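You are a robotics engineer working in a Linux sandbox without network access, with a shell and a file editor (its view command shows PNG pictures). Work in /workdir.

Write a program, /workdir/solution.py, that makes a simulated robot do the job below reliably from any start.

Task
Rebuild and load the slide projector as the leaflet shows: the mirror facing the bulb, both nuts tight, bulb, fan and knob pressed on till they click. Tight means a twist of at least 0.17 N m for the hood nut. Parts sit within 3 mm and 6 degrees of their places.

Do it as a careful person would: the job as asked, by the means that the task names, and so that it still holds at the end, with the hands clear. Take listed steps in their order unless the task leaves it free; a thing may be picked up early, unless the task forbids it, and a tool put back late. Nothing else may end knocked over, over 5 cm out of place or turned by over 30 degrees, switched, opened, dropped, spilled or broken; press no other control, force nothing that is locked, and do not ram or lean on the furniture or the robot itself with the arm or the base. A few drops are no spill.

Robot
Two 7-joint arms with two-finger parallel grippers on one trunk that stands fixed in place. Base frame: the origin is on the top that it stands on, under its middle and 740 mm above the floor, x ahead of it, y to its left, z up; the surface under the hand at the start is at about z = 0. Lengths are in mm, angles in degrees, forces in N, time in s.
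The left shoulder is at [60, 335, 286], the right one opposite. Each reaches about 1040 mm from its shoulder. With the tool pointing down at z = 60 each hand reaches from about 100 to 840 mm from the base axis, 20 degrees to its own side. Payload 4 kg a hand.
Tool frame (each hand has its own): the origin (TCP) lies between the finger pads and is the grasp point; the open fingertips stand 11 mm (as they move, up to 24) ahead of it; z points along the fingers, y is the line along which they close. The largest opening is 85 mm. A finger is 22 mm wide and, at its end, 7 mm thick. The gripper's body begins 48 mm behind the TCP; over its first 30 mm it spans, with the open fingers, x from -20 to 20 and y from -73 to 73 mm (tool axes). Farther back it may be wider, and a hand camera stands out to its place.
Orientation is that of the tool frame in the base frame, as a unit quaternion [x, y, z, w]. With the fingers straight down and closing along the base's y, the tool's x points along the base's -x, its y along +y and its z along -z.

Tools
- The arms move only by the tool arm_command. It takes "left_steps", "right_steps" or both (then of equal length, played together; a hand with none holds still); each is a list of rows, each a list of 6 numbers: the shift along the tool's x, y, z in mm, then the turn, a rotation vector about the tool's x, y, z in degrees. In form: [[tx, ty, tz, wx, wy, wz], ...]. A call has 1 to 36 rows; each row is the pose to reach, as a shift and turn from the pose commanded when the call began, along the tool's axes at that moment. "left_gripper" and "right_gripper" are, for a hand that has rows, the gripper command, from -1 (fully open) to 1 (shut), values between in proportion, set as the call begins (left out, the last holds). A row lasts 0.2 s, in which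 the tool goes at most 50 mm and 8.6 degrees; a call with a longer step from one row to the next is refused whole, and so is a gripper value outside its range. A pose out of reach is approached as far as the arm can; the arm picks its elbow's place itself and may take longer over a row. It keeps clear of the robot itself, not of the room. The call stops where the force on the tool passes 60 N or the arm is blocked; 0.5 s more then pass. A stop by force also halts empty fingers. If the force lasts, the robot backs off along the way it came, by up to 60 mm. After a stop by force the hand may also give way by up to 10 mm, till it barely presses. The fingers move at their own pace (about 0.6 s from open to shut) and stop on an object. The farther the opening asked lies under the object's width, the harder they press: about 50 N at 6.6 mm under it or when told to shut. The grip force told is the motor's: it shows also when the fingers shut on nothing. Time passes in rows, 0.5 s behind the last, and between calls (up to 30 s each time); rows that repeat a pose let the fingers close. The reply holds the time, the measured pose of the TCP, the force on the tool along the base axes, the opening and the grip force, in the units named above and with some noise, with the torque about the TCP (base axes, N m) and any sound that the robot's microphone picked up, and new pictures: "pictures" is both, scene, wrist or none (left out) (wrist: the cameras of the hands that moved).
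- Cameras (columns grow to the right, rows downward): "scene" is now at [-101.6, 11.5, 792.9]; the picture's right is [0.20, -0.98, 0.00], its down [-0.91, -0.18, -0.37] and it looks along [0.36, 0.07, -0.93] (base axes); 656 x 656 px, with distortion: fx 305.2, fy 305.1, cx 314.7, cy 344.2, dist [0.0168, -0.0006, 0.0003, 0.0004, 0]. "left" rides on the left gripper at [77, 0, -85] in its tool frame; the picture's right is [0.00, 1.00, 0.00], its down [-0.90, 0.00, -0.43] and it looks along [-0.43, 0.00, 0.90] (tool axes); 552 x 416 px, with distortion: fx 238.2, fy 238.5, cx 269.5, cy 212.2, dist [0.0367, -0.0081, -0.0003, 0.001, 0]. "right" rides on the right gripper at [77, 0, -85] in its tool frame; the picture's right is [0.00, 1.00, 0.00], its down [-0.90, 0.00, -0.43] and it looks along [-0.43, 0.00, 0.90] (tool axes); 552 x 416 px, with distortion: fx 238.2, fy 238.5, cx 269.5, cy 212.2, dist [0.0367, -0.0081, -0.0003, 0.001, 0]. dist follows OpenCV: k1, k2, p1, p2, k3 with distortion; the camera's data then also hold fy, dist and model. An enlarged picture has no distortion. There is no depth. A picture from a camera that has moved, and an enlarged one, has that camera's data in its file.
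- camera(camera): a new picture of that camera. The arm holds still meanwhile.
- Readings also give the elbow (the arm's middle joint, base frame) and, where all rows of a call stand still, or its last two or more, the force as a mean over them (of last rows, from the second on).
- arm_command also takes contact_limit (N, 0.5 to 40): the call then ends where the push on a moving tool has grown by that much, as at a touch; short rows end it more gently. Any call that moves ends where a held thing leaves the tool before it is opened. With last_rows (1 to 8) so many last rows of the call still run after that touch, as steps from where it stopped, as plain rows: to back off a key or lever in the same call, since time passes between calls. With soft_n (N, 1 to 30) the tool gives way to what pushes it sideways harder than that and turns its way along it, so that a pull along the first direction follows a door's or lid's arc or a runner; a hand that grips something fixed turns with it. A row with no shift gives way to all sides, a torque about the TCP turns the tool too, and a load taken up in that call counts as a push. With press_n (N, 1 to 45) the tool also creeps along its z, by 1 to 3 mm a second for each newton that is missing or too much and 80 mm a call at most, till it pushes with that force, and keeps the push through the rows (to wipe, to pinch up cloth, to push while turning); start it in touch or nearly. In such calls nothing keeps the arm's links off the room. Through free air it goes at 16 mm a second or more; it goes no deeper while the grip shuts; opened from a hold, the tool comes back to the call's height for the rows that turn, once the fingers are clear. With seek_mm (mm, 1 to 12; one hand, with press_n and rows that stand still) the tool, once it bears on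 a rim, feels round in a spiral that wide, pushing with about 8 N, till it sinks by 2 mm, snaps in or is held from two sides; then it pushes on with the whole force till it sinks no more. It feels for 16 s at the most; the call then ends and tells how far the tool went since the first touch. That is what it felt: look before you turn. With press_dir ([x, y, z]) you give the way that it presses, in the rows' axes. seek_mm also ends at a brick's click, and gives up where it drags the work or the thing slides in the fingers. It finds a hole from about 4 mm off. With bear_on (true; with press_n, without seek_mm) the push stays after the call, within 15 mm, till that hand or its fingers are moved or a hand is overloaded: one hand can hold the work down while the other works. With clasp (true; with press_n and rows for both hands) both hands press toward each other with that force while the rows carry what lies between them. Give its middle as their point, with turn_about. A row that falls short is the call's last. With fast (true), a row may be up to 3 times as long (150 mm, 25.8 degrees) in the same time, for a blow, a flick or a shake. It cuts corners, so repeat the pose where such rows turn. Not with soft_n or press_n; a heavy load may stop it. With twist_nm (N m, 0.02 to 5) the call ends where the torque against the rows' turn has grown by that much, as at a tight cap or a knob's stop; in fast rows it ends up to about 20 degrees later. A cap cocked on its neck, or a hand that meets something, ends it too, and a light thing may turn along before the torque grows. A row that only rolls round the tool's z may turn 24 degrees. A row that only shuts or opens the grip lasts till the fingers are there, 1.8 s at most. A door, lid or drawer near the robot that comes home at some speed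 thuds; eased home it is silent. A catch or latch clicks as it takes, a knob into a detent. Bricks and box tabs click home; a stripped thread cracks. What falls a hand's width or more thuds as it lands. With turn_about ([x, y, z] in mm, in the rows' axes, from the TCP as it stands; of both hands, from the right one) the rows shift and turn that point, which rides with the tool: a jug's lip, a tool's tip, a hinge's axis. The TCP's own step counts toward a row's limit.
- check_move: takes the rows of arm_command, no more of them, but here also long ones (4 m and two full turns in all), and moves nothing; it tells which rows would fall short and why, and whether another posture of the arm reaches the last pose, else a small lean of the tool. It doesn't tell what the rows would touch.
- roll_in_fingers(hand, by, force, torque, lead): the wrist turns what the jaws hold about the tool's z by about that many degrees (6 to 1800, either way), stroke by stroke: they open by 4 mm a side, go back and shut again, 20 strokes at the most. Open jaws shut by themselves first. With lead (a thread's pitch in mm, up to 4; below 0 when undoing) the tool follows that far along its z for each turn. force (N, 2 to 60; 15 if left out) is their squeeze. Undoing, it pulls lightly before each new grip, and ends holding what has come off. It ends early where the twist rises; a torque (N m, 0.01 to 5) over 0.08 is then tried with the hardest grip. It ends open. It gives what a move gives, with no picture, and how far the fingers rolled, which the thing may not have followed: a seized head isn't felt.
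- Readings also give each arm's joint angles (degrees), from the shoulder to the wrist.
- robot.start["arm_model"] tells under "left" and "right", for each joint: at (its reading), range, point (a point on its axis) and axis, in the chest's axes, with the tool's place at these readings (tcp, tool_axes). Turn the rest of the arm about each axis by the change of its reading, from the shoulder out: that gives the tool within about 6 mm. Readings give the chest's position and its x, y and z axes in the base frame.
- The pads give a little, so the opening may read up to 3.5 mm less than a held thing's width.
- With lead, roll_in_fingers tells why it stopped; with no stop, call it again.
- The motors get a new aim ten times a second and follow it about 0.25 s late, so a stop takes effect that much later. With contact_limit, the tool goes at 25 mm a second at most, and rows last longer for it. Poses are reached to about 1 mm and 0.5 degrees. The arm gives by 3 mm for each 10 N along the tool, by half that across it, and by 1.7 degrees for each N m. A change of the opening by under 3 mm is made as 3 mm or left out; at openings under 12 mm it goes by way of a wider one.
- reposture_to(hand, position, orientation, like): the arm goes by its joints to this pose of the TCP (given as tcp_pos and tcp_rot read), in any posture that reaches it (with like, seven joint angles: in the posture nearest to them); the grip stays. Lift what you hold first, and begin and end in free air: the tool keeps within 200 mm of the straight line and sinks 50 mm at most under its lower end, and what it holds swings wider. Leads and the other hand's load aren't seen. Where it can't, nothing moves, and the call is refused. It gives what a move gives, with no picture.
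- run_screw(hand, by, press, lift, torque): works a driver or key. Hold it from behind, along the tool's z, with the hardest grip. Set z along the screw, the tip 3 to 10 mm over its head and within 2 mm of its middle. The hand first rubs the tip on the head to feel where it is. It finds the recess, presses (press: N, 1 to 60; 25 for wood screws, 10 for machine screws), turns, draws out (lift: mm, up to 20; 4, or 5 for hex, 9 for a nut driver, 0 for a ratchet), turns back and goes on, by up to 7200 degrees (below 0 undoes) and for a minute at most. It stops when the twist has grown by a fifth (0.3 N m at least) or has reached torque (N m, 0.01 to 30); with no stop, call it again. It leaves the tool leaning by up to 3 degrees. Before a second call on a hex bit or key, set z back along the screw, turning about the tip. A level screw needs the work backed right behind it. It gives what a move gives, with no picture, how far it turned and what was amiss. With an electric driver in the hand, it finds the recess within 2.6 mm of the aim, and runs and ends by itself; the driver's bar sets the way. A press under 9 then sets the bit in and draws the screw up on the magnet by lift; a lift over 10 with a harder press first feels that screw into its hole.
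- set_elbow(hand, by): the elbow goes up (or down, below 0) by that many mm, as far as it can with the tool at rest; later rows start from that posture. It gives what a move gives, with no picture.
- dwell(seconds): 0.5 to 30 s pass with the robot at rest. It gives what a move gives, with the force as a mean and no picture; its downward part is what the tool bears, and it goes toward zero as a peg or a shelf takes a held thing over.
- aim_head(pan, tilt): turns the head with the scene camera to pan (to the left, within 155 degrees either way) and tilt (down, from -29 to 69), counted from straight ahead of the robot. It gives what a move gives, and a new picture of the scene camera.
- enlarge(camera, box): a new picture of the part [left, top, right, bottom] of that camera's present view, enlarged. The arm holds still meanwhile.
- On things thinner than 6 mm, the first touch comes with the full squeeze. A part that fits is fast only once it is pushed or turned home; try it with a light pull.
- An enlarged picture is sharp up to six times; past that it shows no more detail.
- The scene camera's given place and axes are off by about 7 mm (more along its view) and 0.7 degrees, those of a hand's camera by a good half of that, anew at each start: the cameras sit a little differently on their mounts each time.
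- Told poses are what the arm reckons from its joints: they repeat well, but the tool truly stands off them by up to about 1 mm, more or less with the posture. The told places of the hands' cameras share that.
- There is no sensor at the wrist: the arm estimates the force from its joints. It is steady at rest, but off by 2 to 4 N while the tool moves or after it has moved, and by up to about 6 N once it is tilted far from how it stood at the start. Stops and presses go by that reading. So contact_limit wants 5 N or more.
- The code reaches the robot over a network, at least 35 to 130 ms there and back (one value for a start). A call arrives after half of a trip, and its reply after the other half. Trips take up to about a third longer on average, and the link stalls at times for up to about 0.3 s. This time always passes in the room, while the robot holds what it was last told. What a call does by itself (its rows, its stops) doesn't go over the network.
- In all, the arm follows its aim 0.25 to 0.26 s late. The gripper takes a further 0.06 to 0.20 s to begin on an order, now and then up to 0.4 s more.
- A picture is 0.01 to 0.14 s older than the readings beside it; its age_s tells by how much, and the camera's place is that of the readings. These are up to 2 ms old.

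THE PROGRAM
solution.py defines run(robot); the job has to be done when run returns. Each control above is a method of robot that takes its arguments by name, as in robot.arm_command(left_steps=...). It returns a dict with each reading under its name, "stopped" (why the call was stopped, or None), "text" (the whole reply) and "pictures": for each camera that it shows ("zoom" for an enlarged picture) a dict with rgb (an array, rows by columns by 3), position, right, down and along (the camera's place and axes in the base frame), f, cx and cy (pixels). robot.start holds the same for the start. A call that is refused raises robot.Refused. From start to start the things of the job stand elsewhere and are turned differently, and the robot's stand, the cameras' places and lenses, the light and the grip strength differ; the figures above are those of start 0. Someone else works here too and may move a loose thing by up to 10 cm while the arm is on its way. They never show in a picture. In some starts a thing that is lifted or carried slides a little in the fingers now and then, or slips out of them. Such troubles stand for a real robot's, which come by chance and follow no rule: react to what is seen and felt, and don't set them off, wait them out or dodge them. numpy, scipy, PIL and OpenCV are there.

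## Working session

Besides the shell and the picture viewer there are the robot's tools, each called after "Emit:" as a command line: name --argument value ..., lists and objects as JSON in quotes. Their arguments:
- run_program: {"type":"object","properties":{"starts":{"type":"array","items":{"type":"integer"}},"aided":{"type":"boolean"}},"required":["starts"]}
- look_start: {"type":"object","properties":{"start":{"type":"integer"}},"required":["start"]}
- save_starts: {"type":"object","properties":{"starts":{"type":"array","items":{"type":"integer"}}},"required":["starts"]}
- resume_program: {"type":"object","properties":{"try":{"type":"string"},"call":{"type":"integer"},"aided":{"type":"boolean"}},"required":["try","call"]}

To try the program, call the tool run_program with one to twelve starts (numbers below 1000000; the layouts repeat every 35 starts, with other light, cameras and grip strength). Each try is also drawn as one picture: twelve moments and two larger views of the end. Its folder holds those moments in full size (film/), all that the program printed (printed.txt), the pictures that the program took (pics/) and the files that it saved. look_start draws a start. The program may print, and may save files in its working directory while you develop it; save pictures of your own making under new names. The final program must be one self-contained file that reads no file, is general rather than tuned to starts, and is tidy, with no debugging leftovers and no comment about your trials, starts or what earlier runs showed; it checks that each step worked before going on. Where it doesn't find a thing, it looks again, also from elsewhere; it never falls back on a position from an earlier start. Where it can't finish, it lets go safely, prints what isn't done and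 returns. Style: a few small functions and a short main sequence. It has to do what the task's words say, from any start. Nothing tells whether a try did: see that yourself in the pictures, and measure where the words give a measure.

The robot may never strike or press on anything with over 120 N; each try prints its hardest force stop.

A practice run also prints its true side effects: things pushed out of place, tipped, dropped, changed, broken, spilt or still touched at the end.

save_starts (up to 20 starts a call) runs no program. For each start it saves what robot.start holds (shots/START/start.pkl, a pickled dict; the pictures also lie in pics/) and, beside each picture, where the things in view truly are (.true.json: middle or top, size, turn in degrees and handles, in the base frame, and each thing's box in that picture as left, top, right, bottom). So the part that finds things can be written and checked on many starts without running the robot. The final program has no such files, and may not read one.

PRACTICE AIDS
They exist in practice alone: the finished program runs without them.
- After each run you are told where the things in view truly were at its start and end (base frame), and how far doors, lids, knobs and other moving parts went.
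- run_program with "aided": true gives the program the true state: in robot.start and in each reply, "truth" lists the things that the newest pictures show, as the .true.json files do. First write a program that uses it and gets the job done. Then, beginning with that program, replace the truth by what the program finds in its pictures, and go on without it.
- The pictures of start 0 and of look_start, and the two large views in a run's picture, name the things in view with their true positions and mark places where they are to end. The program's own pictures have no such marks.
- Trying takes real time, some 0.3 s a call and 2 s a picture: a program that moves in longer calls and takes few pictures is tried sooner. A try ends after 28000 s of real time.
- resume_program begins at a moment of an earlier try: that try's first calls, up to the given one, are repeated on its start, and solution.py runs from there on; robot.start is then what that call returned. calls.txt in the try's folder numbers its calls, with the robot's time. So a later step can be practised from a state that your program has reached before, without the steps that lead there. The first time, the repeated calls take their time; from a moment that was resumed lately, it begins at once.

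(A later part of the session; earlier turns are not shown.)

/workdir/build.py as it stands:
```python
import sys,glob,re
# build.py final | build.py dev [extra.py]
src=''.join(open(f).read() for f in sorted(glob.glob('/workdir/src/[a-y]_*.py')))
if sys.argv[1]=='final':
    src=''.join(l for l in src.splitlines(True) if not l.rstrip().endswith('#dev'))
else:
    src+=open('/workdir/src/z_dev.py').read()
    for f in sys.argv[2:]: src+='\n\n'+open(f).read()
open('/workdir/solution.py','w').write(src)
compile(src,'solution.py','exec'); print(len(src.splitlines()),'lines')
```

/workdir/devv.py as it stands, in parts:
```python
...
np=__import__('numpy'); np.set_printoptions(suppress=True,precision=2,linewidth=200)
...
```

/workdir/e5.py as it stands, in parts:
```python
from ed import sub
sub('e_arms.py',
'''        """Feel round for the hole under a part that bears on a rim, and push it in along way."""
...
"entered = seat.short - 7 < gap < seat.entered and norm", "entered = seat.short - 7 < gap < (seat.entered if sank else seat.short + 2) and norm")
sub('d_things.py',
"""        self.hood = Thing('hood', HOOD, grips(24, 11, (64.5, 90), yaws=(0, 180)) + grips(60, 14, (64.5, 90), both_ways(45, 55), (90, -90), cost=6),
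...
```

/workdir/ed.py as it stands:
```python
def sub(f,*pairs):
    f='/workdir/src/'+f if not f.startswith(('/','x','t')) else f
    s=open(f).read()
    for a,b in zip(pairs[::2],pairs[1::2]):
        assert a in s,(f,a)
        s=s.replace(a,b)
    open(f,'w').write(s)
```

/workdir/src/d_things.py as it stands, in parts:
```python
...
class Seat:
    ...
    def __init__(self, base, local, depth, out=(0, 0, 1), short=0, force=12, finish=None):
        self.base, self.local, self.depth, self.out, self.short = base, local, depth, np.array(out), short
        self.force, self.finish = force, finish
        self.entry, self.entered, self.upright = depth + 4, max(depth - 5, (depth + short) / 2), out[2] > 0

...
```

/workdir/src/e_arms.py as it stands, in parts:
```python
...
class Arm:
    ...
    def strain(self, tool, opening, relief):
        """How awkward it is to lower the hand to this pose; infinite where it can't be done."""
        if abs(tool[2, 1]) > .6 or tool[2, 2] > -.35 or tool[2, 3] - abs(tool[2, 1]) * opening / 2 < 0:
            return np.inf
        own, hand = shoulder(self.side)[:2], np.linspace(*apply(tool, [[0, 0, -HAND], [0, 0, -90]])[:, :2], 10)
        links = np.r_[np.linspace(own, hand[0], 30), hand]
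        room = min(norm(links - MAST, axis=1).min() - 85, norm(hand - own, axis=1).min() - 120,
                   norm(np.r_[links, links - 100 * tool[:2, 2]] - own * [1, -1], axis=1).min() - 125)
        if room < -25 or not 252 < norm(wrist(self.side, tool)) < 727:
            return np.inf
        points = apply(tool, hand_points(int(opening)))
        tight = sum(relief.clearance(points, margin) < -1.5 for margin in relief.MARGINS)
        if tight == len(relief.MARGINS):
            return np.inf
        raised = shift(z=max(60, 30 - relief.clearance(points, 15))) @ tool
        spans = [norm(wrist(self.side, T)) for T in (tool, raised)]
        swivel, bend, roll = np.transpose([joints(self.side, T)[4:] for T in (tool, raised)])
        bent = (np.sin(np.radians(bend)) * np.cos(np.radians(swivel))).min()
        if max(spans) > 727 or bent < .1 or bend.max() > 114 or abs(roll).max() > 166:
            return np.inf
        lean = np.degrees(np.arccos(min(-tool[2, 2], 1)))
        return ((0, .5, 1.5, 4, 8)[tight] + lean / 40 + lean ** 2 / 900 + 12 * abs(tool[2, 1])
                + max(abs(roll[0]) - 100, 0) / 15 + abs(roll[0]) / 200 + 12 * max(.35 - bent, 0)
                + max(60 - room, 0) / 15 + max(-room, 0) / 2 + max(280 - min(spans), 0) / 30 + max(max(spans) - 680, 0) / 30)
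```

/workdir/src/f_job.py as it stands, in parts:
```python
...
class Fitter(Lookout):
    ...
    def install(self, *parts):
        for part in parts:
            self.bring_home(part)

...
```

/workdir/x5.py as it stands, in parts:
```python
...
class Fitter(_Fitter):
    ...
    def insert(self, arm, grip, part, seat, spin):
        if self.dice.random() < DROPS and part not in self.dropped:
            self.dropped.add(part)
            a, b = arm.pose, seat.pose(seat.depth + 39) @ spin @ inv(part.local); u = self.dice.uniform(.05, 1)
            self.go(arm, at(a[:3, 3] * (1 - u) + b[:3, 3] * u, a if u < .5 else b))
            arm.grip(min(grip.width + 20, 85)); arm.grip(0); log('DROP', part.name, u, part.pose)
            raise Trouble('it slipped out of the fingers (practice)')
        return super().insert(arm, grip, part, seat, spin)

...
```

```bash
cd /workdir; python3 - <<'E'
from ed import sub
sub('e_arms.py', "if max(spans) > 727 or bent < .1 or bend.max() > 114 or abs(roll).max() > 166:", "if max(spans) > 727 or bent < .1 or bend.max() > 114:",
 "+ max(abs(roll[0]) - 100, 0) / 15 + abs(roll[0]) / 200 + 12 * max(.35 - bent, 0)", "+ max(abs(roll[0]) - 100, 0) / 15 + abs(roll[0]) / 200 + 30 * (abs(roll).max() > 166) + 12 * max(.35 - bent, 0)")
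sub('d_things.py', "self.base, self.local, self.depth, self.out, self.short = base, local, depth, np.array(out), short\n        self.force, self.finish = force, finish",
 "self.base, self.local, self.out, self.short, self.force, self.finish = base, local, np.array(out), short, force, finish")
E
sed -i 's/seat.depth + 39/seat.entry + 35/' x1.py
cat > x4.py <<'E'

RESUME = '/workdir/runs/028_start17/state_fan.pkl'
def rebuild(fitter):
    t = fitter.table
    fitter.install(t.bulb)
E
cat x1.py x4.py > x5.py; python3 build.py dev x5.py; OMP_NUM_THREADS=1 python3 t12.py 17 2>&1 | tail; grep -n "checkpoint" runs/028_start17/log.txt | head -3
```

```text
1706 lines
17 [6, 6] fan:0.6l0 bulb:46.1l8 mirror:3.0r2 rear c:2.9l2 heat f:3.5l16 front :6.1l16 hood:0.8l1 rear n:1.6r2 front :1.5l1 knob:4.0l2 lens:2.0r13 magazi:4.6l0 white :2.4l7 blue s:2.4r0 yellow:3.2l0 green :2.6l0 red sl:2.6l0 orange:2.6l0 27
83:==== checkpoint ready call 78 cpu 49.26 
111:==== checkpoint fan call 98 cpu 51.60 
202:==== checkpoint bulb call 174 cpu 86.39 
```

Emit:
resume_program --try "028_start17" --call 98 --aided true

```text
start 17: the program ran to its end; ended at 338 s after 30 calls; force stops 0; side effects: none; picture: runs/034_start17/film.png
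truly, at the start (base frame, mm): projector body middle [251.0, 75.0, 58.0], turned -142.0 degrees; red-framed mirror middle [252.0, 381.0, 29.0], turned -92.0 degrees; condenser lens middle [254.0, 453.0, 29.0], turned -92.0 degrees; green heat filter middle [253.0, 417.0, 29.0], turned -92.0 degrees; condenser lens middle [251.0, 345.0, 29.0], turned -92.0 degrees; lamp hood middle [544.0, 412.0, 40.0], turned -55.0 degrees; projection lens middle [531.0, -262.0, 23.0], turned -129.0 degrees; slide magazine middle [362.0, -218.0, 13.0], turned 77.0 degrees; white photo slide middle [245.0, -233.0, 31.0], turned -102.0 degrees; blue photo slide middle [266.0, -139.0, 31.0], turned -102.0 degrees; yellow photo slide middle [231.0, -295.0, 31.0], turned -102.0 degrees; green photo slide middle [259.0, -170.0, 31.0], turned -102.0 degrees; red photo slide middle [238.0, -264.0, 31.0], turned -102.0 degrees; orange photo slide middle [252.0, -201.0, 31.0], turned -102.0 degrees; projector bulb middle [159.0, 329.0, 9.0], turned -50.0 degrees; orange fan middle [397.0, 521.0, 16.0], turned 15.0 degrees
truly, at the end (base frame, mm): projector body middle [251.0, 75.0, 58.0], turned -142.0 degrees; red-framed mirror middle [252.0, 381.0, 29.0], turned -92.0 degrees; condenser lens middle [254.0, 453.0, 29.0], turned -92.0 degrees; green heat filter middle [253.0, 417.0, 29.0], turned -92.0 degrees; condenser lens middle [251.0, 345.0, 29.0], turned -92.0 degrees; lamp hood middle [544.0, 412.0, 40.0], turned -55.0 degrees; projection lens middle [531.0, -262.0, 23.0], turned -129.0 degrees; slide magazine middle [362.0, -218.0, 13.0], turned 77.0 degrees; white photo slide middle [245.0, -233.0, 31.0], turned -102.0 degrees; blue photo slide middle [266.0, -139.0, 31.0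], turned -102.0 degrees; yellow photo slide middle [231.0, -295.0, 31.0], turned -102.0 degrees; green photo slide middle [259.0, -170.0, 31.0], turned -102.0 degrees; red photo slide middle [238.0, -264.0, 31.0], turned -102.0 degrees; orange photo slide middle [252.0, -201.0, 31.0], turned -102.0 degrees; projector bulb middle [314.0, 73.0, 63.0], turned -41.0 degrees; orange fan middle [367.0, 114.0, 60.0], turned -52.0 degrees
```

```bash
cd /workdir; cut -c1-260 runs/034_start17/log.txt | head -70
```

```text
plan bulb 46.10 41.35 left 8 0 
   #99 t=268.0 arm_command left 9 [-38.1 -74.8   2.7  -2.5  -5.2  26.9] {'left_gripper': 0.2705882352941177} -> [360.7, 198.1, 128.7] F[-0.8, -0.3, 0.2] o30.8 q[ 35  22  17 119 -10  46  38] 
   #100 t=270.4 arm_command left 9 [-94.7 -32.4  11.3  -9.7  -1.3  35.2] {'left_gripper': 0.2705882352941177} -> [323.7, 291.9, 122.5] F[0.1, -0.7, -0.3] o30.8 q[ 13  22  11 122  -8  51  88] 
   #101 t=272.6 arm_command left 8 [-61.5  43.9  17.9  -6.4   9.1  30. ] {'left_gripper': 0.2705882352941177} -> [271.6, 349.1, 116.6] F[0.4, -1.1, 0.4] o30.8 q[ -9  24   4 125  -7  55 132] 
   #102 t=274.9 arm_command left 8 [-9.4 55.2 22.9  2.9 13.  24.4] {'left_gripper': 0.2705882352941177} -> [218.1, 377.7, 108.5] F[0.9, -1.8, 0.9] o30.8 q[-33  30  -6 126  -4  58 166] 
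refit bulb 1.26 [-1.02 -2.16 -0.06] [ 0.   -0.    1.07] [1]
   #104 t=277.9 arm_command left 10 [22.3  0.9 70.6  1.1 -1.2 -4. ]  -> [172.9, 339.3, 63.7] F[0.1, -1.4, 0.0] o30.8 q[-39  36 -16 139   0  39 155] 
   #105 t=279.2 arm_command left 3 [-7.1 -0.  10.  -0.3  1.3  8.1] {'contact_limit': 10} -> [172.5, 340.2, 51.2] F[-0.1, -0.5, -0.8] o30.8 q[-44  41 -24 138   8  38 154] 
   #106 t=281.1 arm_command left 6 [-14.3   0.   20.2  -0.1  -0.2  -0.1] {'contact_limit': 8} -> [173.1, 340.7, 27.0] F[-0.3, -1.7, -0.5] o30.8 q[-43  46 -22 138  10  33 153] 
   #107 t=282.7 arm_command left 3 [0. 0. 0. 0. 0. 0.] {'left_gripper': 1.0} -> [172.9, 340.6, 26.9] F[-0.5, -1.8, -0.4] o17.6 q[-43  46 -22 138  10  33 153] 
   #108 t=285.5 arm_command left 11 [ 17.3   0.  -24.5  -0.    0.    0. ] {'contact_limit': 14} -> [173.1, 340.7, 56.5] F[0.0, -1.7, -2.0] o17.6 q[-45  40 -25 138   8  40 154] 
   #109 t=289.2 arm_command left 14 [ -7.  -88.  -42.3 -18.2  -5.6 -32.2]  -> [251.5, 291.6, 87.3] F[0.4, -0.9, -0.4] o17.6 q[-10  39 -15 118   1  61 108] 
   #110 t=292.6 arm_command left 14 [ 92.4 -74.5 -60.   -7.3 -24.4 -38.6]  -> [316.7, 182.1, 125.4] F[0.2, -0.5, -1.6] o17.6 q[26 47 -3 90  0 89 54] 
   #111 t=297.0 arm_command left 19 [110.6  25.3 -48.5  14.1 -17.2 -39.7]  -> [324.8, 59.5, 130.6] F[-0.1, -0.4, -1.3] o17.6 q[ 53  62   9  63  -1 110   9] 
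held bulb 0.62 [ 0.23 -0.24  0.47  0.21 -0.3  -0.19] [2]
truth err(tool) [-1.6   0.34 -1.37] tilt 1 mine 0.46 
there body 0.65 [0.41 0.34 0.19 0.02] 
pin body 0.66 [0.03 0.06 0.1  0.1 ] [3]
   #113 t=301.8 arm_command left 5 [20.5  1.  13.6 -0.7  0.2  0. ] {'contact_limit': 10} -> [323.9, 57.5, 105.7] F[-1.8, 0.4, -2.1] o17.6 q[ 52  64   9  62  -1 108   9] 
held bulb 0.52 [ 0.05 -0.04  0.01  0.   -0.06  0.02] [4]
truth err(tool) [-1.47  0.16 -1.3 ] tilt 0 mine 0.46 
there body 0.67 [ 0.17 -0.06 -0.01 -0.05] 
pin body 0.65 [0.02 0.03 0.11 0.05] [5]
   #115 t=305.7 arm_command left 3 [ 7.8 -0.8  5.9 -0.1  0.5 -0.1] {'contact_limit': 10} -> [324.0, 58.8, 96.1] F[-0.2, -0.1, -1.4] o17.6 q[ 52  64   9  63  -2 107   9] 
   #116 t=308.6 arm_command left 14 [20.  -0.1 13.6  0.3 -0.  -0.2] {'contact_limit': 12} -> [324.5, 58.8, 83.2] F[-0.4, 0.1, 0.4] o17.6 q[ 52  66   8  63  -2 106   8] ["stopped in row 12 (left hand): the force on the tool changed by as much as was asked; the 
gap bulb -0.64 [-0.53 -0.45 -0.64] False 
   #117 t=310.0 arm_command left 3 [0. 0. 0. 0. 0. 0.] {'left_gripper': 0.4117647058823529} -> [324.5, 58.7, 83.2] F[-0.3, -0.2, -0.7] o25.6 q[ 52  66   8  63  -2 106   8] 
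   #118 t=312.1 arm_command left 7 [-36.7   0.  -26.    0.    0.    0. ]  -> [324.7, 58.9, 127.8] F[1.2, -0.3, -2.2] o25.6 q[ 52  62   8  63  -1 110   8] 
   #119 t=315.0 arm_command left 8 [-4.7  0.1  6.6 -0.3 26.1  1. ] {'left_gripper': 1.0} -> [319.7, 65.4, 127.9] F[-0.6, 0.4, -0.4] o0.0 q[51 41  7 89 -2 78  9] 
   #120 t=317.2 arm_command left 8 [-7.7  0.4  6.2  0.8 28.3 -0.6] {'left_gripper': 1.0} -> [313.5, 72.7, 126.1] F[-1.4, -1.2, -1.1] o0.0 q[ 50  22   6 118  -4  40  11] 
   #121 t=318.3 arm_command left 2 [-0.2 -0.1 -0.   0.1 -0.1  0.1] {'contact_limit': 10} -> [313.5, 72.7, 126.0] F[-1.4, -1.2, -1.2] o0.0 q[ 50  22   6 118  -4  40  11] 
   #122 t=321.5 arm_command left 17 [-0.2 -0.1 31.9  0.1 -0.1  0.1] {'contact_limit': 16} -> [313.6, 71.9, 111.4] F[-1.2, -0.5, 2.3] o0.0 q[ 50  24   6 119  -3  38  11] ["stopped in row 13 (left hand): the force on the tool changed by as much as was asked; the
press 16 1.30 0 
   #123 t=324.0 arm_command left 17 [-0.7 -0.4 31.3 -0.2  0.2  0.1] {'contact_limit': 30} -> [314.4, 71.7, 110.3] F[-0.2, -0.4, 1.2] o0.0 q[ 50  24   5 119  -3  37  11] ['heard: snap', "stopped in row 9 (left hand): the force on the tool changed by as much as 
press 30 0.20 1 
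   #124 t=325.6 arm_command left 5 [ -1.3  -0.1 -30.8  -0.2  -0.3   0.1]  -> [312.0, 74.6, 140.5] F[0.5, -2.6, 0.1] o0.0 q[ 50  20   6 117  -3  43  10] 
==== checkpoint bulb call 124 cpu 22.13 
   #125 t=327.2 arm_command left 3 [0. 0. 0. 0. 0. 0.] {'left_gripper': 0.7058823529411764} -> [312.0, 74.6, 140.4] F[0.7, -2.7, 0.1] o12.8 q[ 50  20   6 117  -3  43  10] 
   #126 t=329.2 arm_command left 7 [ -0.6  -0.1 -79.6  -0.    0.   -0. ]  -> [312.5, 74.9, 220.1] F[-0.7, -0.2, 0.0] o12.8 q[ 50  13   5 109  -1  58   9] 
   #127 t=334.2 arm_command left 21 [-425.3 -310.2 -176.6   -0.4    0.3 -100.5]  -> [302.6, 599.9, 398.8] F[-1.8, -1.9, -1.4] o12.8 q[-1  8 56 84 -7 92 10] 
   #128 t=337.5 reposture_to left    -> [299.8, 600.1, 400.0] F[-1.0, -0.6, 1.0] o12.8 q[-48   6   1  83   0  91   1] 
==== end call 128 cpu 22.32 
```

```bash
cd /workdir; export OMP_NUM_THREADS=1; (python3 t12.py 0 1 2 3 4 5 6 7 8 9 10 11 > tmp/t12a.txt 2>&1 &  python3 t12.py 12 13 14 15 16 18 19 20 21 22 23 > tmp/t12b.txt 2>&1; wait); cat tmp/t12a.txt tmp/t12b.txt | python3 -c "
import sys,re
for l in sys.stdin:
    print(l.split(']')[0]+']', [m[0] for m in re.finditer(r'[a-z ]{3,6}:(\d+\.\d|inf)[lr]\d+\*?',l) if float(m[1])>10], 'NOPRESS' in l)
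"
```

```text
0 [6, 6] [' bulb:10.9l8'] False
1 [6, 6] [' bulb:26.4r4*'] False
2 [6, 6] [' bulb:15.3r11*', 'front :11.0l13'] False
3 [6, 6] [' bulb:13.0l4*'] False
4 [6, 6] [' bulb:13.6r11*'] False
5 [6, 6] [' bulb:11.5l0', 'yellow:10.8l9'] False
6 [6, 6] [' bulb:15.6r11*'] False
7 [6, 6] [' bulb:12.8l0'] False
8 [6, 4] [' bulb:11.7l0'] False
9 [6, 6] [' bulb:16.6l12*'] False
10 [6, 6] [' bulb:15.9r11*'] False
11 [6, 6] [' bulb:17.2r11*', ' bulb:12.0l9'] False
12 [6, 6] [' bulb:15.4l11*'] False
13 [6, 6] [' bulb:11.9l0'] False
14 [6, 6] [' bulb:18.3l1*'] False
15 [6, 6] [] False
16 [6, 6] [] False
18 [4, 6] [' bulb:13.5l11*'] False
19 [6, 6] [' bulb:15.5r11*'] False
20 [6, 6] [] False
21 [6, 6] [' bulb:19.5l13*', ' bulb:10.5r8'] False
22 [6, 6] [' bulb:17.5r4*', ' bulb:11.0r0'] False
23 [6, 4] [' bulb:12.1l8'] False
```

```bash
cd /workdir; cat src/c_vision.py
```

```text
# ---------------------------------------------------------------- pictures

CAMERA = shift(77, 0, -85) @ turn(y=-25.55) @ turn(z=90)
RANDOM = np.random.default_rng(0)
PAINTS = {  # mean and spread of brightness, warmth and greenness, counted from the blue mat's
    'any': (0, 99, 0, 99, 0, 99), 'mat': (-.1, .5, 0, .1, 0, .04),
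    'beige': (.15, .4, .5, .06, .03, .03), 'paper': (.2, .6, .45, .08, .02, .04),
    'grey': (-.35, .35, .31, .06, -.01, .03), 'pale': (0, .3, .32, .06, 0, .03), 'black': (-1.1, .45, .35, .2, -.01, .05),
    'white': (.3, .45, .44, .12, 0, .04), 'cream': (.5, .3, .47, .08, .03, .03), 'steel': (.25, .55, .37, .12, 0, .03),
    'wood': (-.4, .45, 1, .17, .04, .05), 'brass': (0, .8, 1.3, .55, .3, .14), 'orange': (-.5, .6, 1.8, .35, .03, .1),
    'green': (-.6, .6, .45, .25, .38, .16), 'red': (-.6, .6, 1.35, .25, -.28, .12),
    'blue': (-.5, .6, -.4, .25, -.08, .08), 'yellow': (-.2, .6, 1.7, .35, .42, .14), 'glare': (.85, .3, .45, .2, .05, .08),
    'sky': (-.1, .6, -.1, .3, 0, .08), 'hill': (-1.2, .6, .6, .3, .2, .15), 'dull': (-1.2, .45, .55, .3, 0, .06),
    'shine': (0, 99, 0, 99, 0, 99)}


def paint_numbers(paints):
    return np.array([list(PAINTS).index(paint) for paint in paints], int)


def tones(rgb):
    """Brightness, warmth and greenness of colours."""
    return np.log(rgb + 6) @ np.float32([[1 / 3, 1, -.5], [1 / 3, 0, 1], [1 / 3, -1, -.5]])


def mat_tone(pictures):
    """The tone of the mat, the bluest thing in pictures of the table."""
    seen = np.vstack([tones(picture.rgb[::8, ::8]).reshape(-1, 3) for picture in pictures])
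    return np.median(seen[seen[:, 1] < np.percentile(seen[:, 1], 35)], 0)


class Picture:
    """An enlarged picture of a hand camera, with the state of the hand that carried it."""

    def __init__(self, data, arm):
        self.arm, self.f, self.centre = arm, data['f'], np.array([data['cx'], data['cy']])
        self.rgb = cv2.GaussianBlur(data['rgb'].astype(np.float32), (0, 0), .8)
        axes = np.eye(4)
        axes[:3, :3] = Rotation.from_matrix(np.transpose([data['right'], data['down'], data['along']])).as_matrix()
        self.tool = at(arm.pose[:3, 3], axes @ inv(CAMERA))
        self.fingers = union(block(*box, 'any') for box in hand_boxes(arm.opening)[[0, 1, 2, 4, 5, 6]] + [-1, 1] * 3)
        self.expect([])

    @property
    def view(self):
        """From the base frame to the camera's."""
        return inv(self.tool @ self.arm.eye)

    @cached_property
    def fits(self):
        """How well each paint fits each pixel, from 0 to 255."""
        seen = tones(self.rgb) - self.arm.mat
        seen[..., 0] = np.maximum(seen[..., 0], -1.3)
        fits = {name: np.uint8(255 * np.exp(-np.square((seen - paint[::2]) / paint[1::2]) @ np.float32([.3] * 3)))
                for name, paint in zip(PAINTS, np.float32(list(PAINTS.values())))}
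        fits['brass'], fits['shine'] = np.maximum(fits['brass'], fits['glare'] // 5 * 4), 255 - fits['dull']
        return np.array(list(fits.values()))

    def fit(self, paints):
        return self.fits[paint_numbers(paints)].max(0) / np.float32(255)

    def explained(self, row, column, paint=None):
        """How well a paint, else the expected one, fits at these pixels, from 0 to 1."""
        return self.fits[self.paint[row, column] if paint is None else paint, row, column] / np.float32(255)

    def surprise(self, paints, size):
        """How much better than what was expected these paints fit in a spot of some size round each pixel."""
        better = np.maximum(self.fit(paints) - self.explained(*np.indices(self.paint.shape, sparse=True)), 0)
        blur = size * self.f / inv(self.view)[2, 3] / 4
        return cv2.GaussianBlur(better, (0, 0), blur) - cv2.GaussianBlur(better, (0, 0), 2.5 * blur) / 2

    def pixels(self, points):
        return points[..., :2] / np.maximum(points[..., 2:], 1) * self.f + self.centre

    def inside(self, pixels):
        height, width = self.rgb.shape[:2]
        return (pixels[..., 0] > 2) & (pixels[..., 1] > 2) & (pixels[..., 0] < width - 3) & (pixels[..., 1] < height - 3)

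    def lookup(self, points):
        """The rows and columns of points in the camera's frame, and whether they are in free sight."""
        pixels = self.pixels(points)
        inside = self.inside(pixels)
        column, row = np.moveaxis((pixels * inside[..., None] + .5).astype(int), -1, 0)
        return row, column, inside & (points[..., 2] < self.depth[row, column] + 2)

    def expect(self, shapes):
        """Draw the depth and the paint that the fingers and these shapes in the base frame should show."""
        size = np.array(self.rgb.shape[1::-1])
        self.depth, self.paint = np.full(size[::-1], 1e4, np.float32), np.zeros(size[::-1], np.uint8)
        seen = union([self.fingers.moved(self.tool), *shapes]).moved(self.view)
        corners, distance = self.pixels(seen.quads), (seen.normals * seen.quads[:, 0]).sum(1)
        low, high = np.clip(corners.min(1), 0, size).astype(int), np.clip(corners.max(1) + 2, 0, size).astype(int)
        for i in np.flatnonzero((distance < -.1) & (high > low).all(1) & (seen.quads[..., 2].min(1) > 5)):
            area = np.s_[low[i, 1]:high[i, 1], low[i, 0]:high[i, 0]]
            row, column = np.ogrid[area]
            slope = seen.normals[i] @ [[1, 0, -self.centre[0]], [0, 1, -self.centre[1]], [0, 0, self.f]]
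            depth = distance[i] * self.f / np.minimum(slope[0] * column + slope[1] * row + slope[2], -1e-6)
            mask = cv2.fillConvexPoly(np.zeros(depth.shape, np.uint8), np.int32((corners[i] - low[i]) * 16), 1, shift=4)
            mask = (mask > 0) & (depth < self.depth[area])
            self.depth[area][mask], self.paint[area][mask] = depth[mask], list(PAINTS).index(seen.paints[i])


def hidden(points, shape):
    """Which points the shape hides from a camera at the origin."""
    depth = (shape.normals * shape.quads[:, 0]).sum(1)
    quads, normals, depth = shape.quads[depth < 0], shape.normals[depth < 0], depth[depth < 0]
    behind = (1 - depth / np.minimum(points @ normals.T, -1e-9)) * norm(points, axis=1)[:, None] > .4
    for i in range(4):
        behind &= points @ np.cross(quads[:, i], quads[:, i - 3]).T <= 1e-7
    return behind.any(1)


def outline(picture, shape, T):
    """Points on the edges of shape that show when it is at T in the camera's frame, and the normals there."""
    seen = shape.moved(T)
    facing = -(seen.sides * seen.edges[:, :1]).sum(2) / norm(seen.edges[:, :1], axis=2)
    shows = (facing.prod(1) < 0) | shape.marked & (facing.min(1) > .06)
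    edges = seen.edges[shows & (seen.edges[:, :, 2].min(1) > 20)]
    ends = picture.pixels(edges)
    run = ends[:, 1] - ends[:, 0]
    length = np.r_[0, np.cumsum(norm(run, axis=1))]
    marks = np.arange(2, length[-1], 5)
    edge = np.searchsorted(length, marks) - 1
    share = ((marks - length[edge]) / np.diff(length)[edge])[:, None]
    points = edges[edge, 0] * (1 - share) + edges[edge, 1] * share
    keep = np.flatnonzero(picture.lookup(points)[2])
    keep = keep[~hidden(points[keep], seen)]
    run = run[edge[keep]]
    return apply(inv(T), points[keep]), run[:, ::-1] * [1, -1] / norm(run, axis=1, keepdims=True)


def nearest_edges(picture, pixels, across, reach):
    """How far across from each pixel the picture has an edge, and how clear that edge is."""
    steps = np.arange(-reach - 1.5, reach + 1.6, .5)
    line = pixels[:, None] + across[:, None] * steps[:, None]
    along = across[:, None, ::-1] * [1.5, -1.5]
    colours = sum(cv2.remap(picture.rgb, (line + k * along).astype(np.float32), None, cv2.INTER_LINEAR,
                            borderMode=cv2.BORDER_REPLICATE) for k in (-1, 0, 1)) / 3
    slope = norm(colours[:, 4:] - colours[:, :-4], axis=2)
    before, here, after = slope[:, :-2], slope[:, 1:-1], slope[:, 2:]
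    merit = (here > before) * (here >= after) * np.sqrt(here) * np.exp(-(steps[3:-3] / reach) ** 2)
    best = np.arange(len(pixels)), merit.argmax(1)
    offset = steps[3:-3][best[1]] + .25 * (before - after)[best] / np.minimum((before - 2 * here + after)[best], -1e-6)
    return offset, np.clip((here[best] - 5) / 12, 0, 1) * (merit[best] > 0)


def align(shape, pictures, place, spread, reaches):
    """Fit the edges of shape to the pictures.

    place(x, picture) is the shape's pose in the camera's frame, for parameters x that lie within about
    spread of zero. reaches are the distances in mm to look for edges, round by round. Gives x and
    the share of the outline that was found.
    """
    x, prior = np.zeros(len(spread)), np.diag(1. / np.square(spread))
    for reach in reaches:
        rows = []
        for picture in pictures:
            points, across = outline(picture, shape, place(x, picture))
            if len(points):
                seen = apply(place(x, picture), points)
                pixels = picture.pixels(seen)
                span = np.clip(reach * picture.f / np.median(seen[:, 2]), 2, 30)
                slopes = [((picture.pixels(apply(place(x + step, picture), points)) - pixels) * across).sum(1) * 1e3
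                          for step in np.eye(len(x)) * 1e-3]
                rows.append(np.c_[(*slopes, *nearest_edges(picture, pixels, across, span), [span] * len(points))])
        if not rows:
            return x, 0
        rows = np.vstack(rows)
        J, (offset, clear, span), step = rows[:, :-3], rows[:, -3:].T, 0 * x
        for k in range(8):
            weight = clear / (1 + ((offset - J @ step) / (span * (.25 + .5 ** (k + 1)))) ** 2) ** 2 / 4
            step = np.linalg.solve(J.T @ (J * weight[:, None]) + prior, J.T @ (weight * offset) - prior @ x)
        x = x + step
    return x, (clear * (abs(offset - J @ step) < span / 2)).sum() / (len(clear) + 8)


def likeness(shape, poses, pictures, count, exact=False):
    """For each pose, how much better the shape there explains the pictures' colours than what was expected."""
    points, normals, paints = shape.scatter(count)
    points, normals, paints = (a[paints != 'any'] for a in (np.float32(points), np.float32(normals), paints))
    paints = paint_numbers(paints)
    gain, weight = np.zeros((2, len(poses)))
    for picture in pictures:
        T = np.float32(picture.view @ poses)
        near = np.flatnonzero(picture.inside(picture.pixels(T[:, :3, :3] @ points.mean(0) + T[:, :3, 3])) | (len(T) < 999))
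        R = T[near, :3, :3].transpose(0, 2, 1)
        seen = points @ R + T[near, None, :3, 3]
        row, column, free = picture.lookup(seen)
        if exact:
            free &= [~hidden(S, shape.moved(U)) for S, U in zip(seen, T)]
        facing = np.maximum(-(normals @ R * seen).sum(2) / np.maximum(seen[..., 2], 1), 0) * free
        better = (picture.explained(row, column, paints) - picture.explained(row, column)) * (picture.paint[row, column] > 0)
        gain[near] += (facing * better).sum(1)
        weight[near] += facing.sum(1)
    return gain / (weight + .05 * len(points) * min(len(pictures), 3))


def spill(shape, poses, pictures):
    """For each pose, how much of what lies just outside the shape's outline is not as expected."""
    compass = np.array([(np.cos(a), np.sin(a)) for a in np.arange(.1, 6.3, np.pi / 6)])
    odd, total = np.zeros((2, len(poses)))
    for picture in pictures:
        T = picture.view @ poses
        seen = shape.corners @ T[:, :3, :3].transpose(0, 2, 1) + T[:, None, :3, 3]
        rim = np.take_along_axis(seen, (picture.pixels(seen) @ compass.T).argmax(1)[..., None], 1)
        row, column, free = picture.lookup(rim + np.c_[compass * 4, [0] * len(compass)])
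        odd += (free * (1 - picture.explained(row, column))).sum(1)
        total += free.sum(1)
    return (odd + 1) / (total + 2)


def jitter(poses, middle, spread):
    """The poses, shifted and turned at random about the shape's middle along the base's axes."""
    steps = RANDOM.normal(size=(len(poses), 6)) * spread
    R = Rotation.from_rotvec(steps[:, 3:], degrees=True).as_matrix() @ poses[:, :3, :3]
    poses = poses.copy()
    poses[:, :3, 3] += steps[:, :3] + (poses[:, :3, :3] - R) @ middle
    poses[:, :3, :3] = R
    return poses


def distinct(poses, rating, middle, gap, count):
    """The best poses, leaving out near copies of better ones."""
    places, best, left = poses[:, :3, :3] @ middle + poses[:, :3, 3], [], np.argsort(-rating)
    while len(left) and len(best) < count:
        best.append(left[0])
        turned = norm(poses[left, :3, :3] - poses[left[0], :3, :3], axis=(1, 2)) > 1
        left = left[turned | (norm(places[left] - places[left[0]], axis=1) > gap)]
    return poses[best]


def search(shape, seeds, pictures, spread):
    """The likeliest few poses of shape, bred from the seeds by steps of about spread."""
    middle = shape.corners.mean(0)
    for count, keep in ((16, 15000), (80, 900)):
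        if len(seeds) > keep:
            parts = np.array_split(seeds, len(seeds) * count // 99999 + 1)
            seeds = seeds[np.argsort(-np.concatenate([likeness(shape, part, pictures, count) for part in parts]))[:keep]]

    def rate(poses):
        return likeness(shape, poses, pictures, 400) - spill(shape, poses, pictures) / 2

    poses = np.float64(distinct(seeds, rate(seeds), middle, 4 * spread[0], 10))
    for scale in (1, 1, .6, .6, .3, .3, .15):
        brood = jitter(np.repeat(poses, 30, 0), middle, np.multiply(spread, scale))
        brood[::30] = poses
        rating = rate(brood).reshape(-1, 30)
        poses = brood[np.arange(0, len(brood), 30) + rating.argmax(1)]
    return distinct(poses, rating.max(1), middle, 2 * spread[0], 4)


def vote(points, pictures, measure):
    """What the image measure(picture) tells of each point, on the whole, in the pictures that show it."""
    total, count = np.zeros((2, *points.shape[:-1]))
    for picture in pictures:
        row, column, free = picture.lookup(apply(picture.view, points))
        total += free * measure(picture)[row, column]
        count += free
    return total / (count + 1)


def grid(low, high, step, z=0):
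    x, y = np.meshgrid(np.arange(low[0], high[0], step), np.arange(low[1], high[1], step), indexing='ij')
    return np.stack([x, y, np.full(x.shape, z)], -1)
```

```bash
cd /workdir; python3 build.py dev x1.py; grep -n "30 \* (abs" src/e_arms.py | cut -c1-160; awk 'length>140' src/[a-y]_*.py | grep -v '#dev' | cut -c1-80
```

```text
1701 lines
167:                + max(abs(roll[0]) - 100, 0) / 15 + abs(roll[0]) / 200 + 30 * (abs(roll).max() > 166) + 12 * max(.35 - bent, 0)
```

Emit:
run_program --starts '[58,52,47,36,56,53]' --aided true

```text
start 58: the program ran to its end; ended at 1649 s after 498 calls; force stops 0; side effects: none; picture: runs/035_start58/film.png
truly, at the start (base frame, mm): projector body middle [361.0, 168.0, 58.0], turned 78.0 degrees; red-framed mirror middle [185.0, 440.0, 29.0], turned -78.0 degrees; condenser lens middle [193.0, 405.0, 29.0], turned -78.0 degrees; lamp hood middle [515.0, 505.0, 40.0], turned 44.0 degrees; projection lens middle [468.0, -225.0, 23.0], turned -2.0 degrees; slide magazine middle [367.0, -123.0, 13.0], turned -79.0 degrees; white photo slide middle [264.0, -151.0, 31.0], turned -94.0 degrees; blue photo slide middle [270.0, -55.0, 31.0], turned -94.0 degrees; yellow photo slide middle [259.0, -215.0, 31.0], turned -94.0 degrees; green photo slide middle [268.0, -87.0, 31.0], turned -94.0 degrees; red photo slide middle [261.0, -183.0, 31.0], turned -94.0 degrees; orange photo slide middle [266.0, -119.0, 31.0], turned -94.0 degrees; projector bulb middle [287.0, 505.0, 9.0], turned -118.0 degrees; orange fan middle [164.0, 199.0, 16.0], turned -84.0 degrees; focus knob middle [102.0, 12.0, 9.0], turned -51.0 degrees; hood nut middle [85.0, -164.0, 7.0], turned -177.0 degrees
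truly, at the end (base frame, mm): projector body middle [360.0, 167.0, 58.0], turned 79.0 degrees; lamp hood middle [311.0, 125.0, 80.0], turned 78.0 degrees; projection lens middle [341.0, 274.0, 64.0], turned 79.0 degrees; slide magazine middle [409.0, 122.0, 53.0], turned -101.0 degrees; white photo slide middle [400.0, 78.0, 69.0], turned -101.0 degrees; blue photo slide middle [404.0, 96.0, 69.0], turned -101.0 degrees; yellow photo slide middle [407.0, 113.0, 69.0], turned -101.0 degrees; green photo slide middle [411.0, 131.0, 69.0], turned -101.0 degrees; red photo slide middle [414.0, 149.0, 69.0], turned -101.0 degrees; orange photo slide middle [418.0, 167.0, 69.0], turned -101.0 degrees; focus knob middle [434.0, 255.0, 53.0], turned -38.0 degrees; hood nut middle [361.0, 184.0, 109.0], turned -53.0 degrees; hood nut middle [261.0, 51.0, 109.0], turned -176.0 degrees; lens rack middle [182.0, 458.0, 10.0], turned -78.0 degrees
hood: the hood is not in the fingers

start 52: the program ran to its end; ended at 1644 s after 532 calls; force stops 0; side effects: none; picture: runs/035_start52/film.png
truly, at the start (base frame, mm): projector body middle [251.0, 75.0, 58.0], turned -142.0 degrees; red-framed mirror middle [252.0, 381.0, 29.0], turned -92.0 degrees; condenser lens middle [254.0, 453.0, 29.0], turned -92.0 degrees; green heat filter middle [253.0, 417.0, 29.0], turned -92.0 degrees; condenser lens middle [251.0, 345.0, 29.0], turned -92.0 degrees; lamp hood middle [544.0, 412.0, 40.0], turned -55.0 degrees; projection lens middle [531.0, -262.0, 23.0], turned -129.0 degrees; slide magazine middle [362.0, -218.0, 13.0], turned 77.0 degrees; white photo slide middle [245.0, -233.0, 31.0], turned -102.0 degrees; blue photo slide middle [266.0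, -139.0, 31.0], turned -102.0 degrees; yellow photo slide middle [231.0, -295.0, 31.0], turned -102.0 degrees; green photo slide middle [259.0, -170.0, 31.0], turned -102.0 degrees; red photo slide middle [238.0, -264.0, 31.0], turned -102.0 degrees; orange photo slide middle [252.0, -201.0, 31.0], turned -102.0 degrees; projector bulb middle [159.0, 329.0, 9.0], turned -50.0 degrees; orange fan middle [397.0, 521.0, 16.0], turned 15.0 degrees
truly, at the end (base frame, mm): projector body middle [251.0, 75.0, 58.0], turned -142.0 degrees; red-framed mirror middle [336.0, 91.0, 63.0], turned -142.0 degrees; green heat filter middle [272.0, 41.0, 63.0], turned -143.0 degrees; condenser lens middle [254.0, 26.0, 63.0], turned -142.0 degrees; lamp hood middle [317.0, 75.0, 80.0], turned -142.0 degrees; projection lens middle [196.0, -18.0, 64.0], turned -142.0 degrees; slide magazine middle [246.0, 141.0, 53.0], turned -142.0 degrees; white photo slide middle [281.0, 169.0, 69.0], turned -142.0 degrees; blue photo slide middle [267.0, 158.0, 69.0], turned -142.0 degrees; yellow photo slide middle [253.0, 146.0, 69.0], turned 38.0 degrees; green photo slide middle [239.0, 135.0, 69.0], turned 38.0 degrees; red photo slide middle [225.0, 124.0, 69.0], turned 38.0 degrees; orange photo slide middle [210.0, 113.0, 69.0], turned -142.0 degrees; orange fan middle [367.0, 114.0, 60.0], turned -52.0 degrees; focus knob middle [138.0, 58.0, 53.0], turned 38.0 degrees; hood nut middle [240.0, 63.0, 109.0], turned 29.0 degrees
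hood: it slipped out of the fingers
white slide: it slipped out of the fingers

start 47: the program ran to its end; ended at 1576 s after 494 calls; force stops 0; side effects: none; picture: runs/035_start47/film.png
truly, at the start (base frame, mm): projector body middle [380.0, 75.0, 58.0], turned -99.0 degrees; red-framed mirror middle [181.0, 340.0, 29.0], turned -113.0 degrees; condenser lens middle [210.0, 406.0, 29.0], turned -113.0 degrees; green heat filter middle [195.0, 373.0, 29.0], turned -113.0 degrees; condenser lens middle [167.0, 307.0, 29.0], turned -113.0 degrees; lamp hood middle [383.0, 497.0, 40.0], turned -171.0 degrees; projection lens middle [189.0, 64.0, 23.0], turned -156.0 degrees; slide magazine middle [363.0, -234.0, 13.0], turned -103.0 degrees; white photo slide middle [264.0, -233.0, 31.0], turned -90.0 degrees; blue photo slide middle [264.0, -137.0, 31.0], turned -90.0 degrees; yellow photo slide middle [263.0, -297.0, 31.0], turned -90.0 degrees; green photo slide middle [264.0, -169.0, 31.0], turned -90.0 degrees; red photo slide middle [263.0, -265.0, 31.0], turned -90.0 degrees; orange photo slide middle [264.0, -201.0, 31.0], turned -90.0 degrees; projector bulb middle [474.0, 367.0, 9.0], turned 30.0 degrees; orange fan middle [226.0, 530.0, 16.0], turned -131.0 degrees
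truly, at the end (base frame, mm): projector body middle [380.0, 75.0, 58.0], turned -99.0 degrees; green heat filter middle [419.0, 64.0, 63.0], turned -99.0 degrees; condenser lens middle [416.0, 41.0, 63.0], turned -99.0 degrees; lamp hood middle [429.0, 120.0, 80.0], turned -99.0 degrees; projection lens middle [403.0, -34.0, 64.0], turned -99.0 degrees; slide magazine middle [331.0, 118.0, 53.0], turned -99.0 degrees; white photo slide middle [338.0, 162.0, 69.0], turned -99.0 degrees; blue photo slide middle [335.0, 144.0, 69.0], turned -99.0 degrees; yellow photo slide middle [333.0, 126.0, 69.0], turned -99.0 degrees; green photo slide middle [330.0, 109.0, 69.0], turned -99.0 degrees; red photo slide middle [327.0, 91.0, 69.0], turned -99.0 degrees; orange photo slide middle [325.0, 73.0, 69.0], turned -99.0 degrees; projector bulb middle [428.0, 115.0, 63.0], turned -27.0 degrees; focus knob middle [310.0, -15.0, 53.0], turned -9.0 degrees; hood nut middle [381.0, 58.0, 109.0], turned -55.0 degrees; hood nut middle [475.0, 195.0, 109.0], turned 100.0 degrees

start 36: the program ran to its end; ended at 1933 s after 623 calls; force stops 1, the hardest at 98 N; side effects: none; picture: runs/035_start36/film.png
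truly, at the start (base frame, mm): projector body middle [204.0, 38.0, 58.0], turned -89.0 degrees; red-framed mirror middle [247.0, 291.0, 29.0], turned -96.0 degrees; condenser lens middle [254.0, 362.0, 29.0], turned -96.0 degrees; green heat filter middle [250.0, 326.0, 29.0], turned -96.0 degrees; condenser lens middle [243.0, 255.0, 29.0], turned -96.0 degrees; lamp hood middle [405.0, 420.0, 40.0], turned 95.0 degrees; projection lens middle [427.0, -298.0, 23.0], turned 84.0 degrees; slide magazine middle [433.0, 21.0, 13.0], turned 97.0 degrees; white photo slide middle [268.0, -266.0, 31.0], turned -116.0 degrees; blue photo slide middle [311.0, -180.0, 31.0], turned -116.0 degrees; yellow photo slide middle [240.0, -323.0, 31.0], turned -116.0 degrees; green photo slide middle [297.0, -208.0, 31.0], turned -116.0 degrees; red photo slide middle [254.0, -294.0, 31.0], turned -116.0 degrees; orange photo slide middle [282.0, -237.0, 31.0], turned -116.0 degrees; projector bulb middle [171.0, 298.0, 9.0], turned -68.0 degrees; orange fan middle [603.0, 343.0, 16.0], turned 92.0 degrees
truly, at the end (base frame, mm): projector body middle [204.0, 38.0, 58.0], turned -89.0 degrees; lamp hood middle [243.0, 91.0, 80.0], turned -89.0 degrees; projection lens middle [246.0, -62.0, 64.0], turned -89.0 degrees; slide magazine middle [147.0, 71.0, 53.0], turned 91.0 degrees; white photo slide middle [146.0, 116.0, 69.0], turned -89.0 degrees; blue photo slide middle [147.0, 98.0, 69.0], turned -89.0 degrees; yellow photo slide middle [147.0, 80.0, 69.0], turned -89.0 degrees; green photo slide middle [147.0, 62.0, 69.0], turned -89.0 degrees; red photo slide middle [147.0, 44.0, 69.0], turned -89.0 degrees; orange photo slide middle [148.0, 26.0, 69.0], turned -89.0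 degrees; orange fan middle [241.0, 154.0, 60.0], turned -44.0 degrees; focus knob middle [151.0, -63.0, 53.0], turned 140.0 degrees; hood nut middle [207.0, 22.0, 109.0], turned -58.0 degrees; hood nut middle [275.0, 174.0, 109.0], turned 127.0 degrees
fan: the fan is not in the fingers
rear nut: it slipped out of the fingers
rear nut: the rear nut is not tight
front nut: the front nut is not tight
lens: the lens is not where it was
lens: the right arm did not get there: stopped in row 6 (right hand): the force on the tool passed its limit at 98 N (the readings are from after the stop); the commanded pose is now the measured one

start 56: the program ran to its end; ended at 1949 s after 603 calls; force stops 0; side effects: none; picture: runs/035_start56/film.png
truly, at the start (base frame, mm): projector body middle [277.0, -42.0, 58.0], turned 32.0 degrees; red-framed mirror middle [172.0, 194.0, 29.0], turned -88.0 degrees; condenser lens middle [169.0, 266.0, 29.0], turned -88.0 degrees; green heat filter middle [171.0, 230.0, 29.0], turned -88.0 degrees; condenser lens middle [173.0, 159.0, 29.0], turned -88.0 degrees; lamp hood middle [516.0, 314.0, 40.0], turned 120.0 degrees; projection lens middle [603.0, -362.0, 23.0], turned 169.0 degrees; slide magazine middle [373.0, -348.0, 13.0], turned 98.0 degrees; white photo slide middle [264.0, -371.0, 31.0], turned -91.0 degrees; blue photo slide middle [266.0, -275.0, 31.0], turned -91.0 degrees; yellow photo slide middle [262.0, -435.0, 31.0], turned -91.0 degrees; green photo slide middle [265.0, -307.0, 31.0], turned -91.0 degrees; red photo slide middle [263.0, -403.0, 31.0], turned -91.0 degrees; orange photo slide middle [264.0, -339.0, 31.0], turned -91.0 degrees; projector bulb middle [198.0, 328.0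, 9.0], turned 112.0 degrees; orange fan middle [179.0, 394.0, 16.0], turned 159.0 degrees
truly, at the end (base frame, mm): projector body middle [274.0, -42.0, 58.0], turned 33.0 degrees; lamp hood middle [209.0, -37.0, 80.0], turned 33.0 degrees; projection lens middle [338.0, 46.0, 64.0], turned 33.0 degrees; slide magazine middle [276.0, -108.0, 53.0], turned -147.0 degrees; white photo slide middle [238.0, -132.0, 69.0], turned 33.0 degrees; blue photo slide middle [253.0, -123.0, 69.0], turned -147.0 degrees; yellow photo slide middle [268.0, -112.0, 69.0], turned 33.0 degrees; green photo slide middle [283.0, -103.0, 69.0], turned -147.0 degrees; red photo slide middle [299.0, -93.0, 69.0], turned 33.0 degrees; orange photo slide middle [314.0, -84.0, 69.0], turned -147.0 degrees; focus knob middle [388.0, -34.0, 53.0], turned -100.0 degrees; hood nut middle [122.0, -52.0, 109.0], turned -140.0 degrees; hood nut middle [286.0, -31.0, 109.0], turned 31.0 degrees
fan: the fan is not in the fingers
mirror: it slipped out of the fingers
magazine: the body is not where it was

start 53: the program ran to its end; ended at 1644 s after 513 calls; force stops 0; side effects: none; picture: runs/035_start53/film.png
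truly, at the start (base frame, mm): projector body middle [256.0, -225.0, 58.0], turned -78.0 degrees; red-framed mirror middle [286.0, 84.0, 29.0], turned -78.0 degrees; condenser lens middle [271.0, 155.0, 29.0], turned -78.0 degrees; green heat filter middle [278.0, 119.0, 29.0], turned -78.0 degrees; condenser lens middle [293.0, 49.0, 29.0], turned -78.0 degrees; lamp hood middle [595.0, 134.0, 40.0], turned 53.0 degrees; projection lens middle [471.0, -592.0, 23.0], turned -14.0 degrees; slide magazine middle [316.0, -528.0, 13.0], turned -97.0 degrees; white photo slide middle [176.0, -567.0, 31.0], turned -123.0 degrees; blue photo slide middle [228.0, -487.0, 31.0], turned -123.0 degrees; yellow photo slide middle [141.0, -621.0, 31.0], turned -123.0 degrees; green photo slide middle [211.0, -513.0, 31.0], turned -123.0 degrees; red photo slide middle [159.0, -594.0, 31.0], turned -123.0 degrees; orange photo slide middle [193.0, -540.0, 31.0], turned -123.0 degrees; projector bulb middle [439.0, -43.0, 9.0], turned 87.0 degrees; orange fan middle [132.0, -15.0, 16.0], turned 85.0 degrees
truly, at the end (base frame, mm): projector body middle [256.0, -225.0, 58.0], turned -78.0 degrees; condenser lens middle [301.0, -244.0, 63.0], turned -79.0 degrees; lamp hood middle [283.0, -166.0, 80.0], turned -78.0 degrees; projection lens middle [316.0, -315.0, 64.0], turned -78.0 degrees; slide magazine middle [194.0, -201.0, 53.0], turned 102.0 degrees; white photo slide middle [185.0, -157.0, 69.0], turned -78.0 degrees; blue photo slide middle [189.0, -174.0, 69.0], turned 102.0 degrees; yellow photo slide middle [192.0, -192.0, 69.0], turned 102.0 degrees; green photo slide middle [196.0, -209.0, 69.0], turned 102.0 degrees; red photo slide middle [200.0, -228.0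, 69.0], turned -78.0 degrees; orange photo slide middle [204.0, -245.0, 69.0], turned -79.0 degrees; projector bulb middle [285.0, -169.0, 63.0], turned 23.0 degrees; focus knob middle [223.0, -334.0, 53.0], turned -24.0 degrees; hood nut middle [262.0, -240.0, 109.0], turned 143.0 degrees; hood nut middle [300.0, -78.0, 109.0], turned 126.0 degrees; slide rack middle [185.0, -554.0, 10.0], turned -123.0 degrees
```

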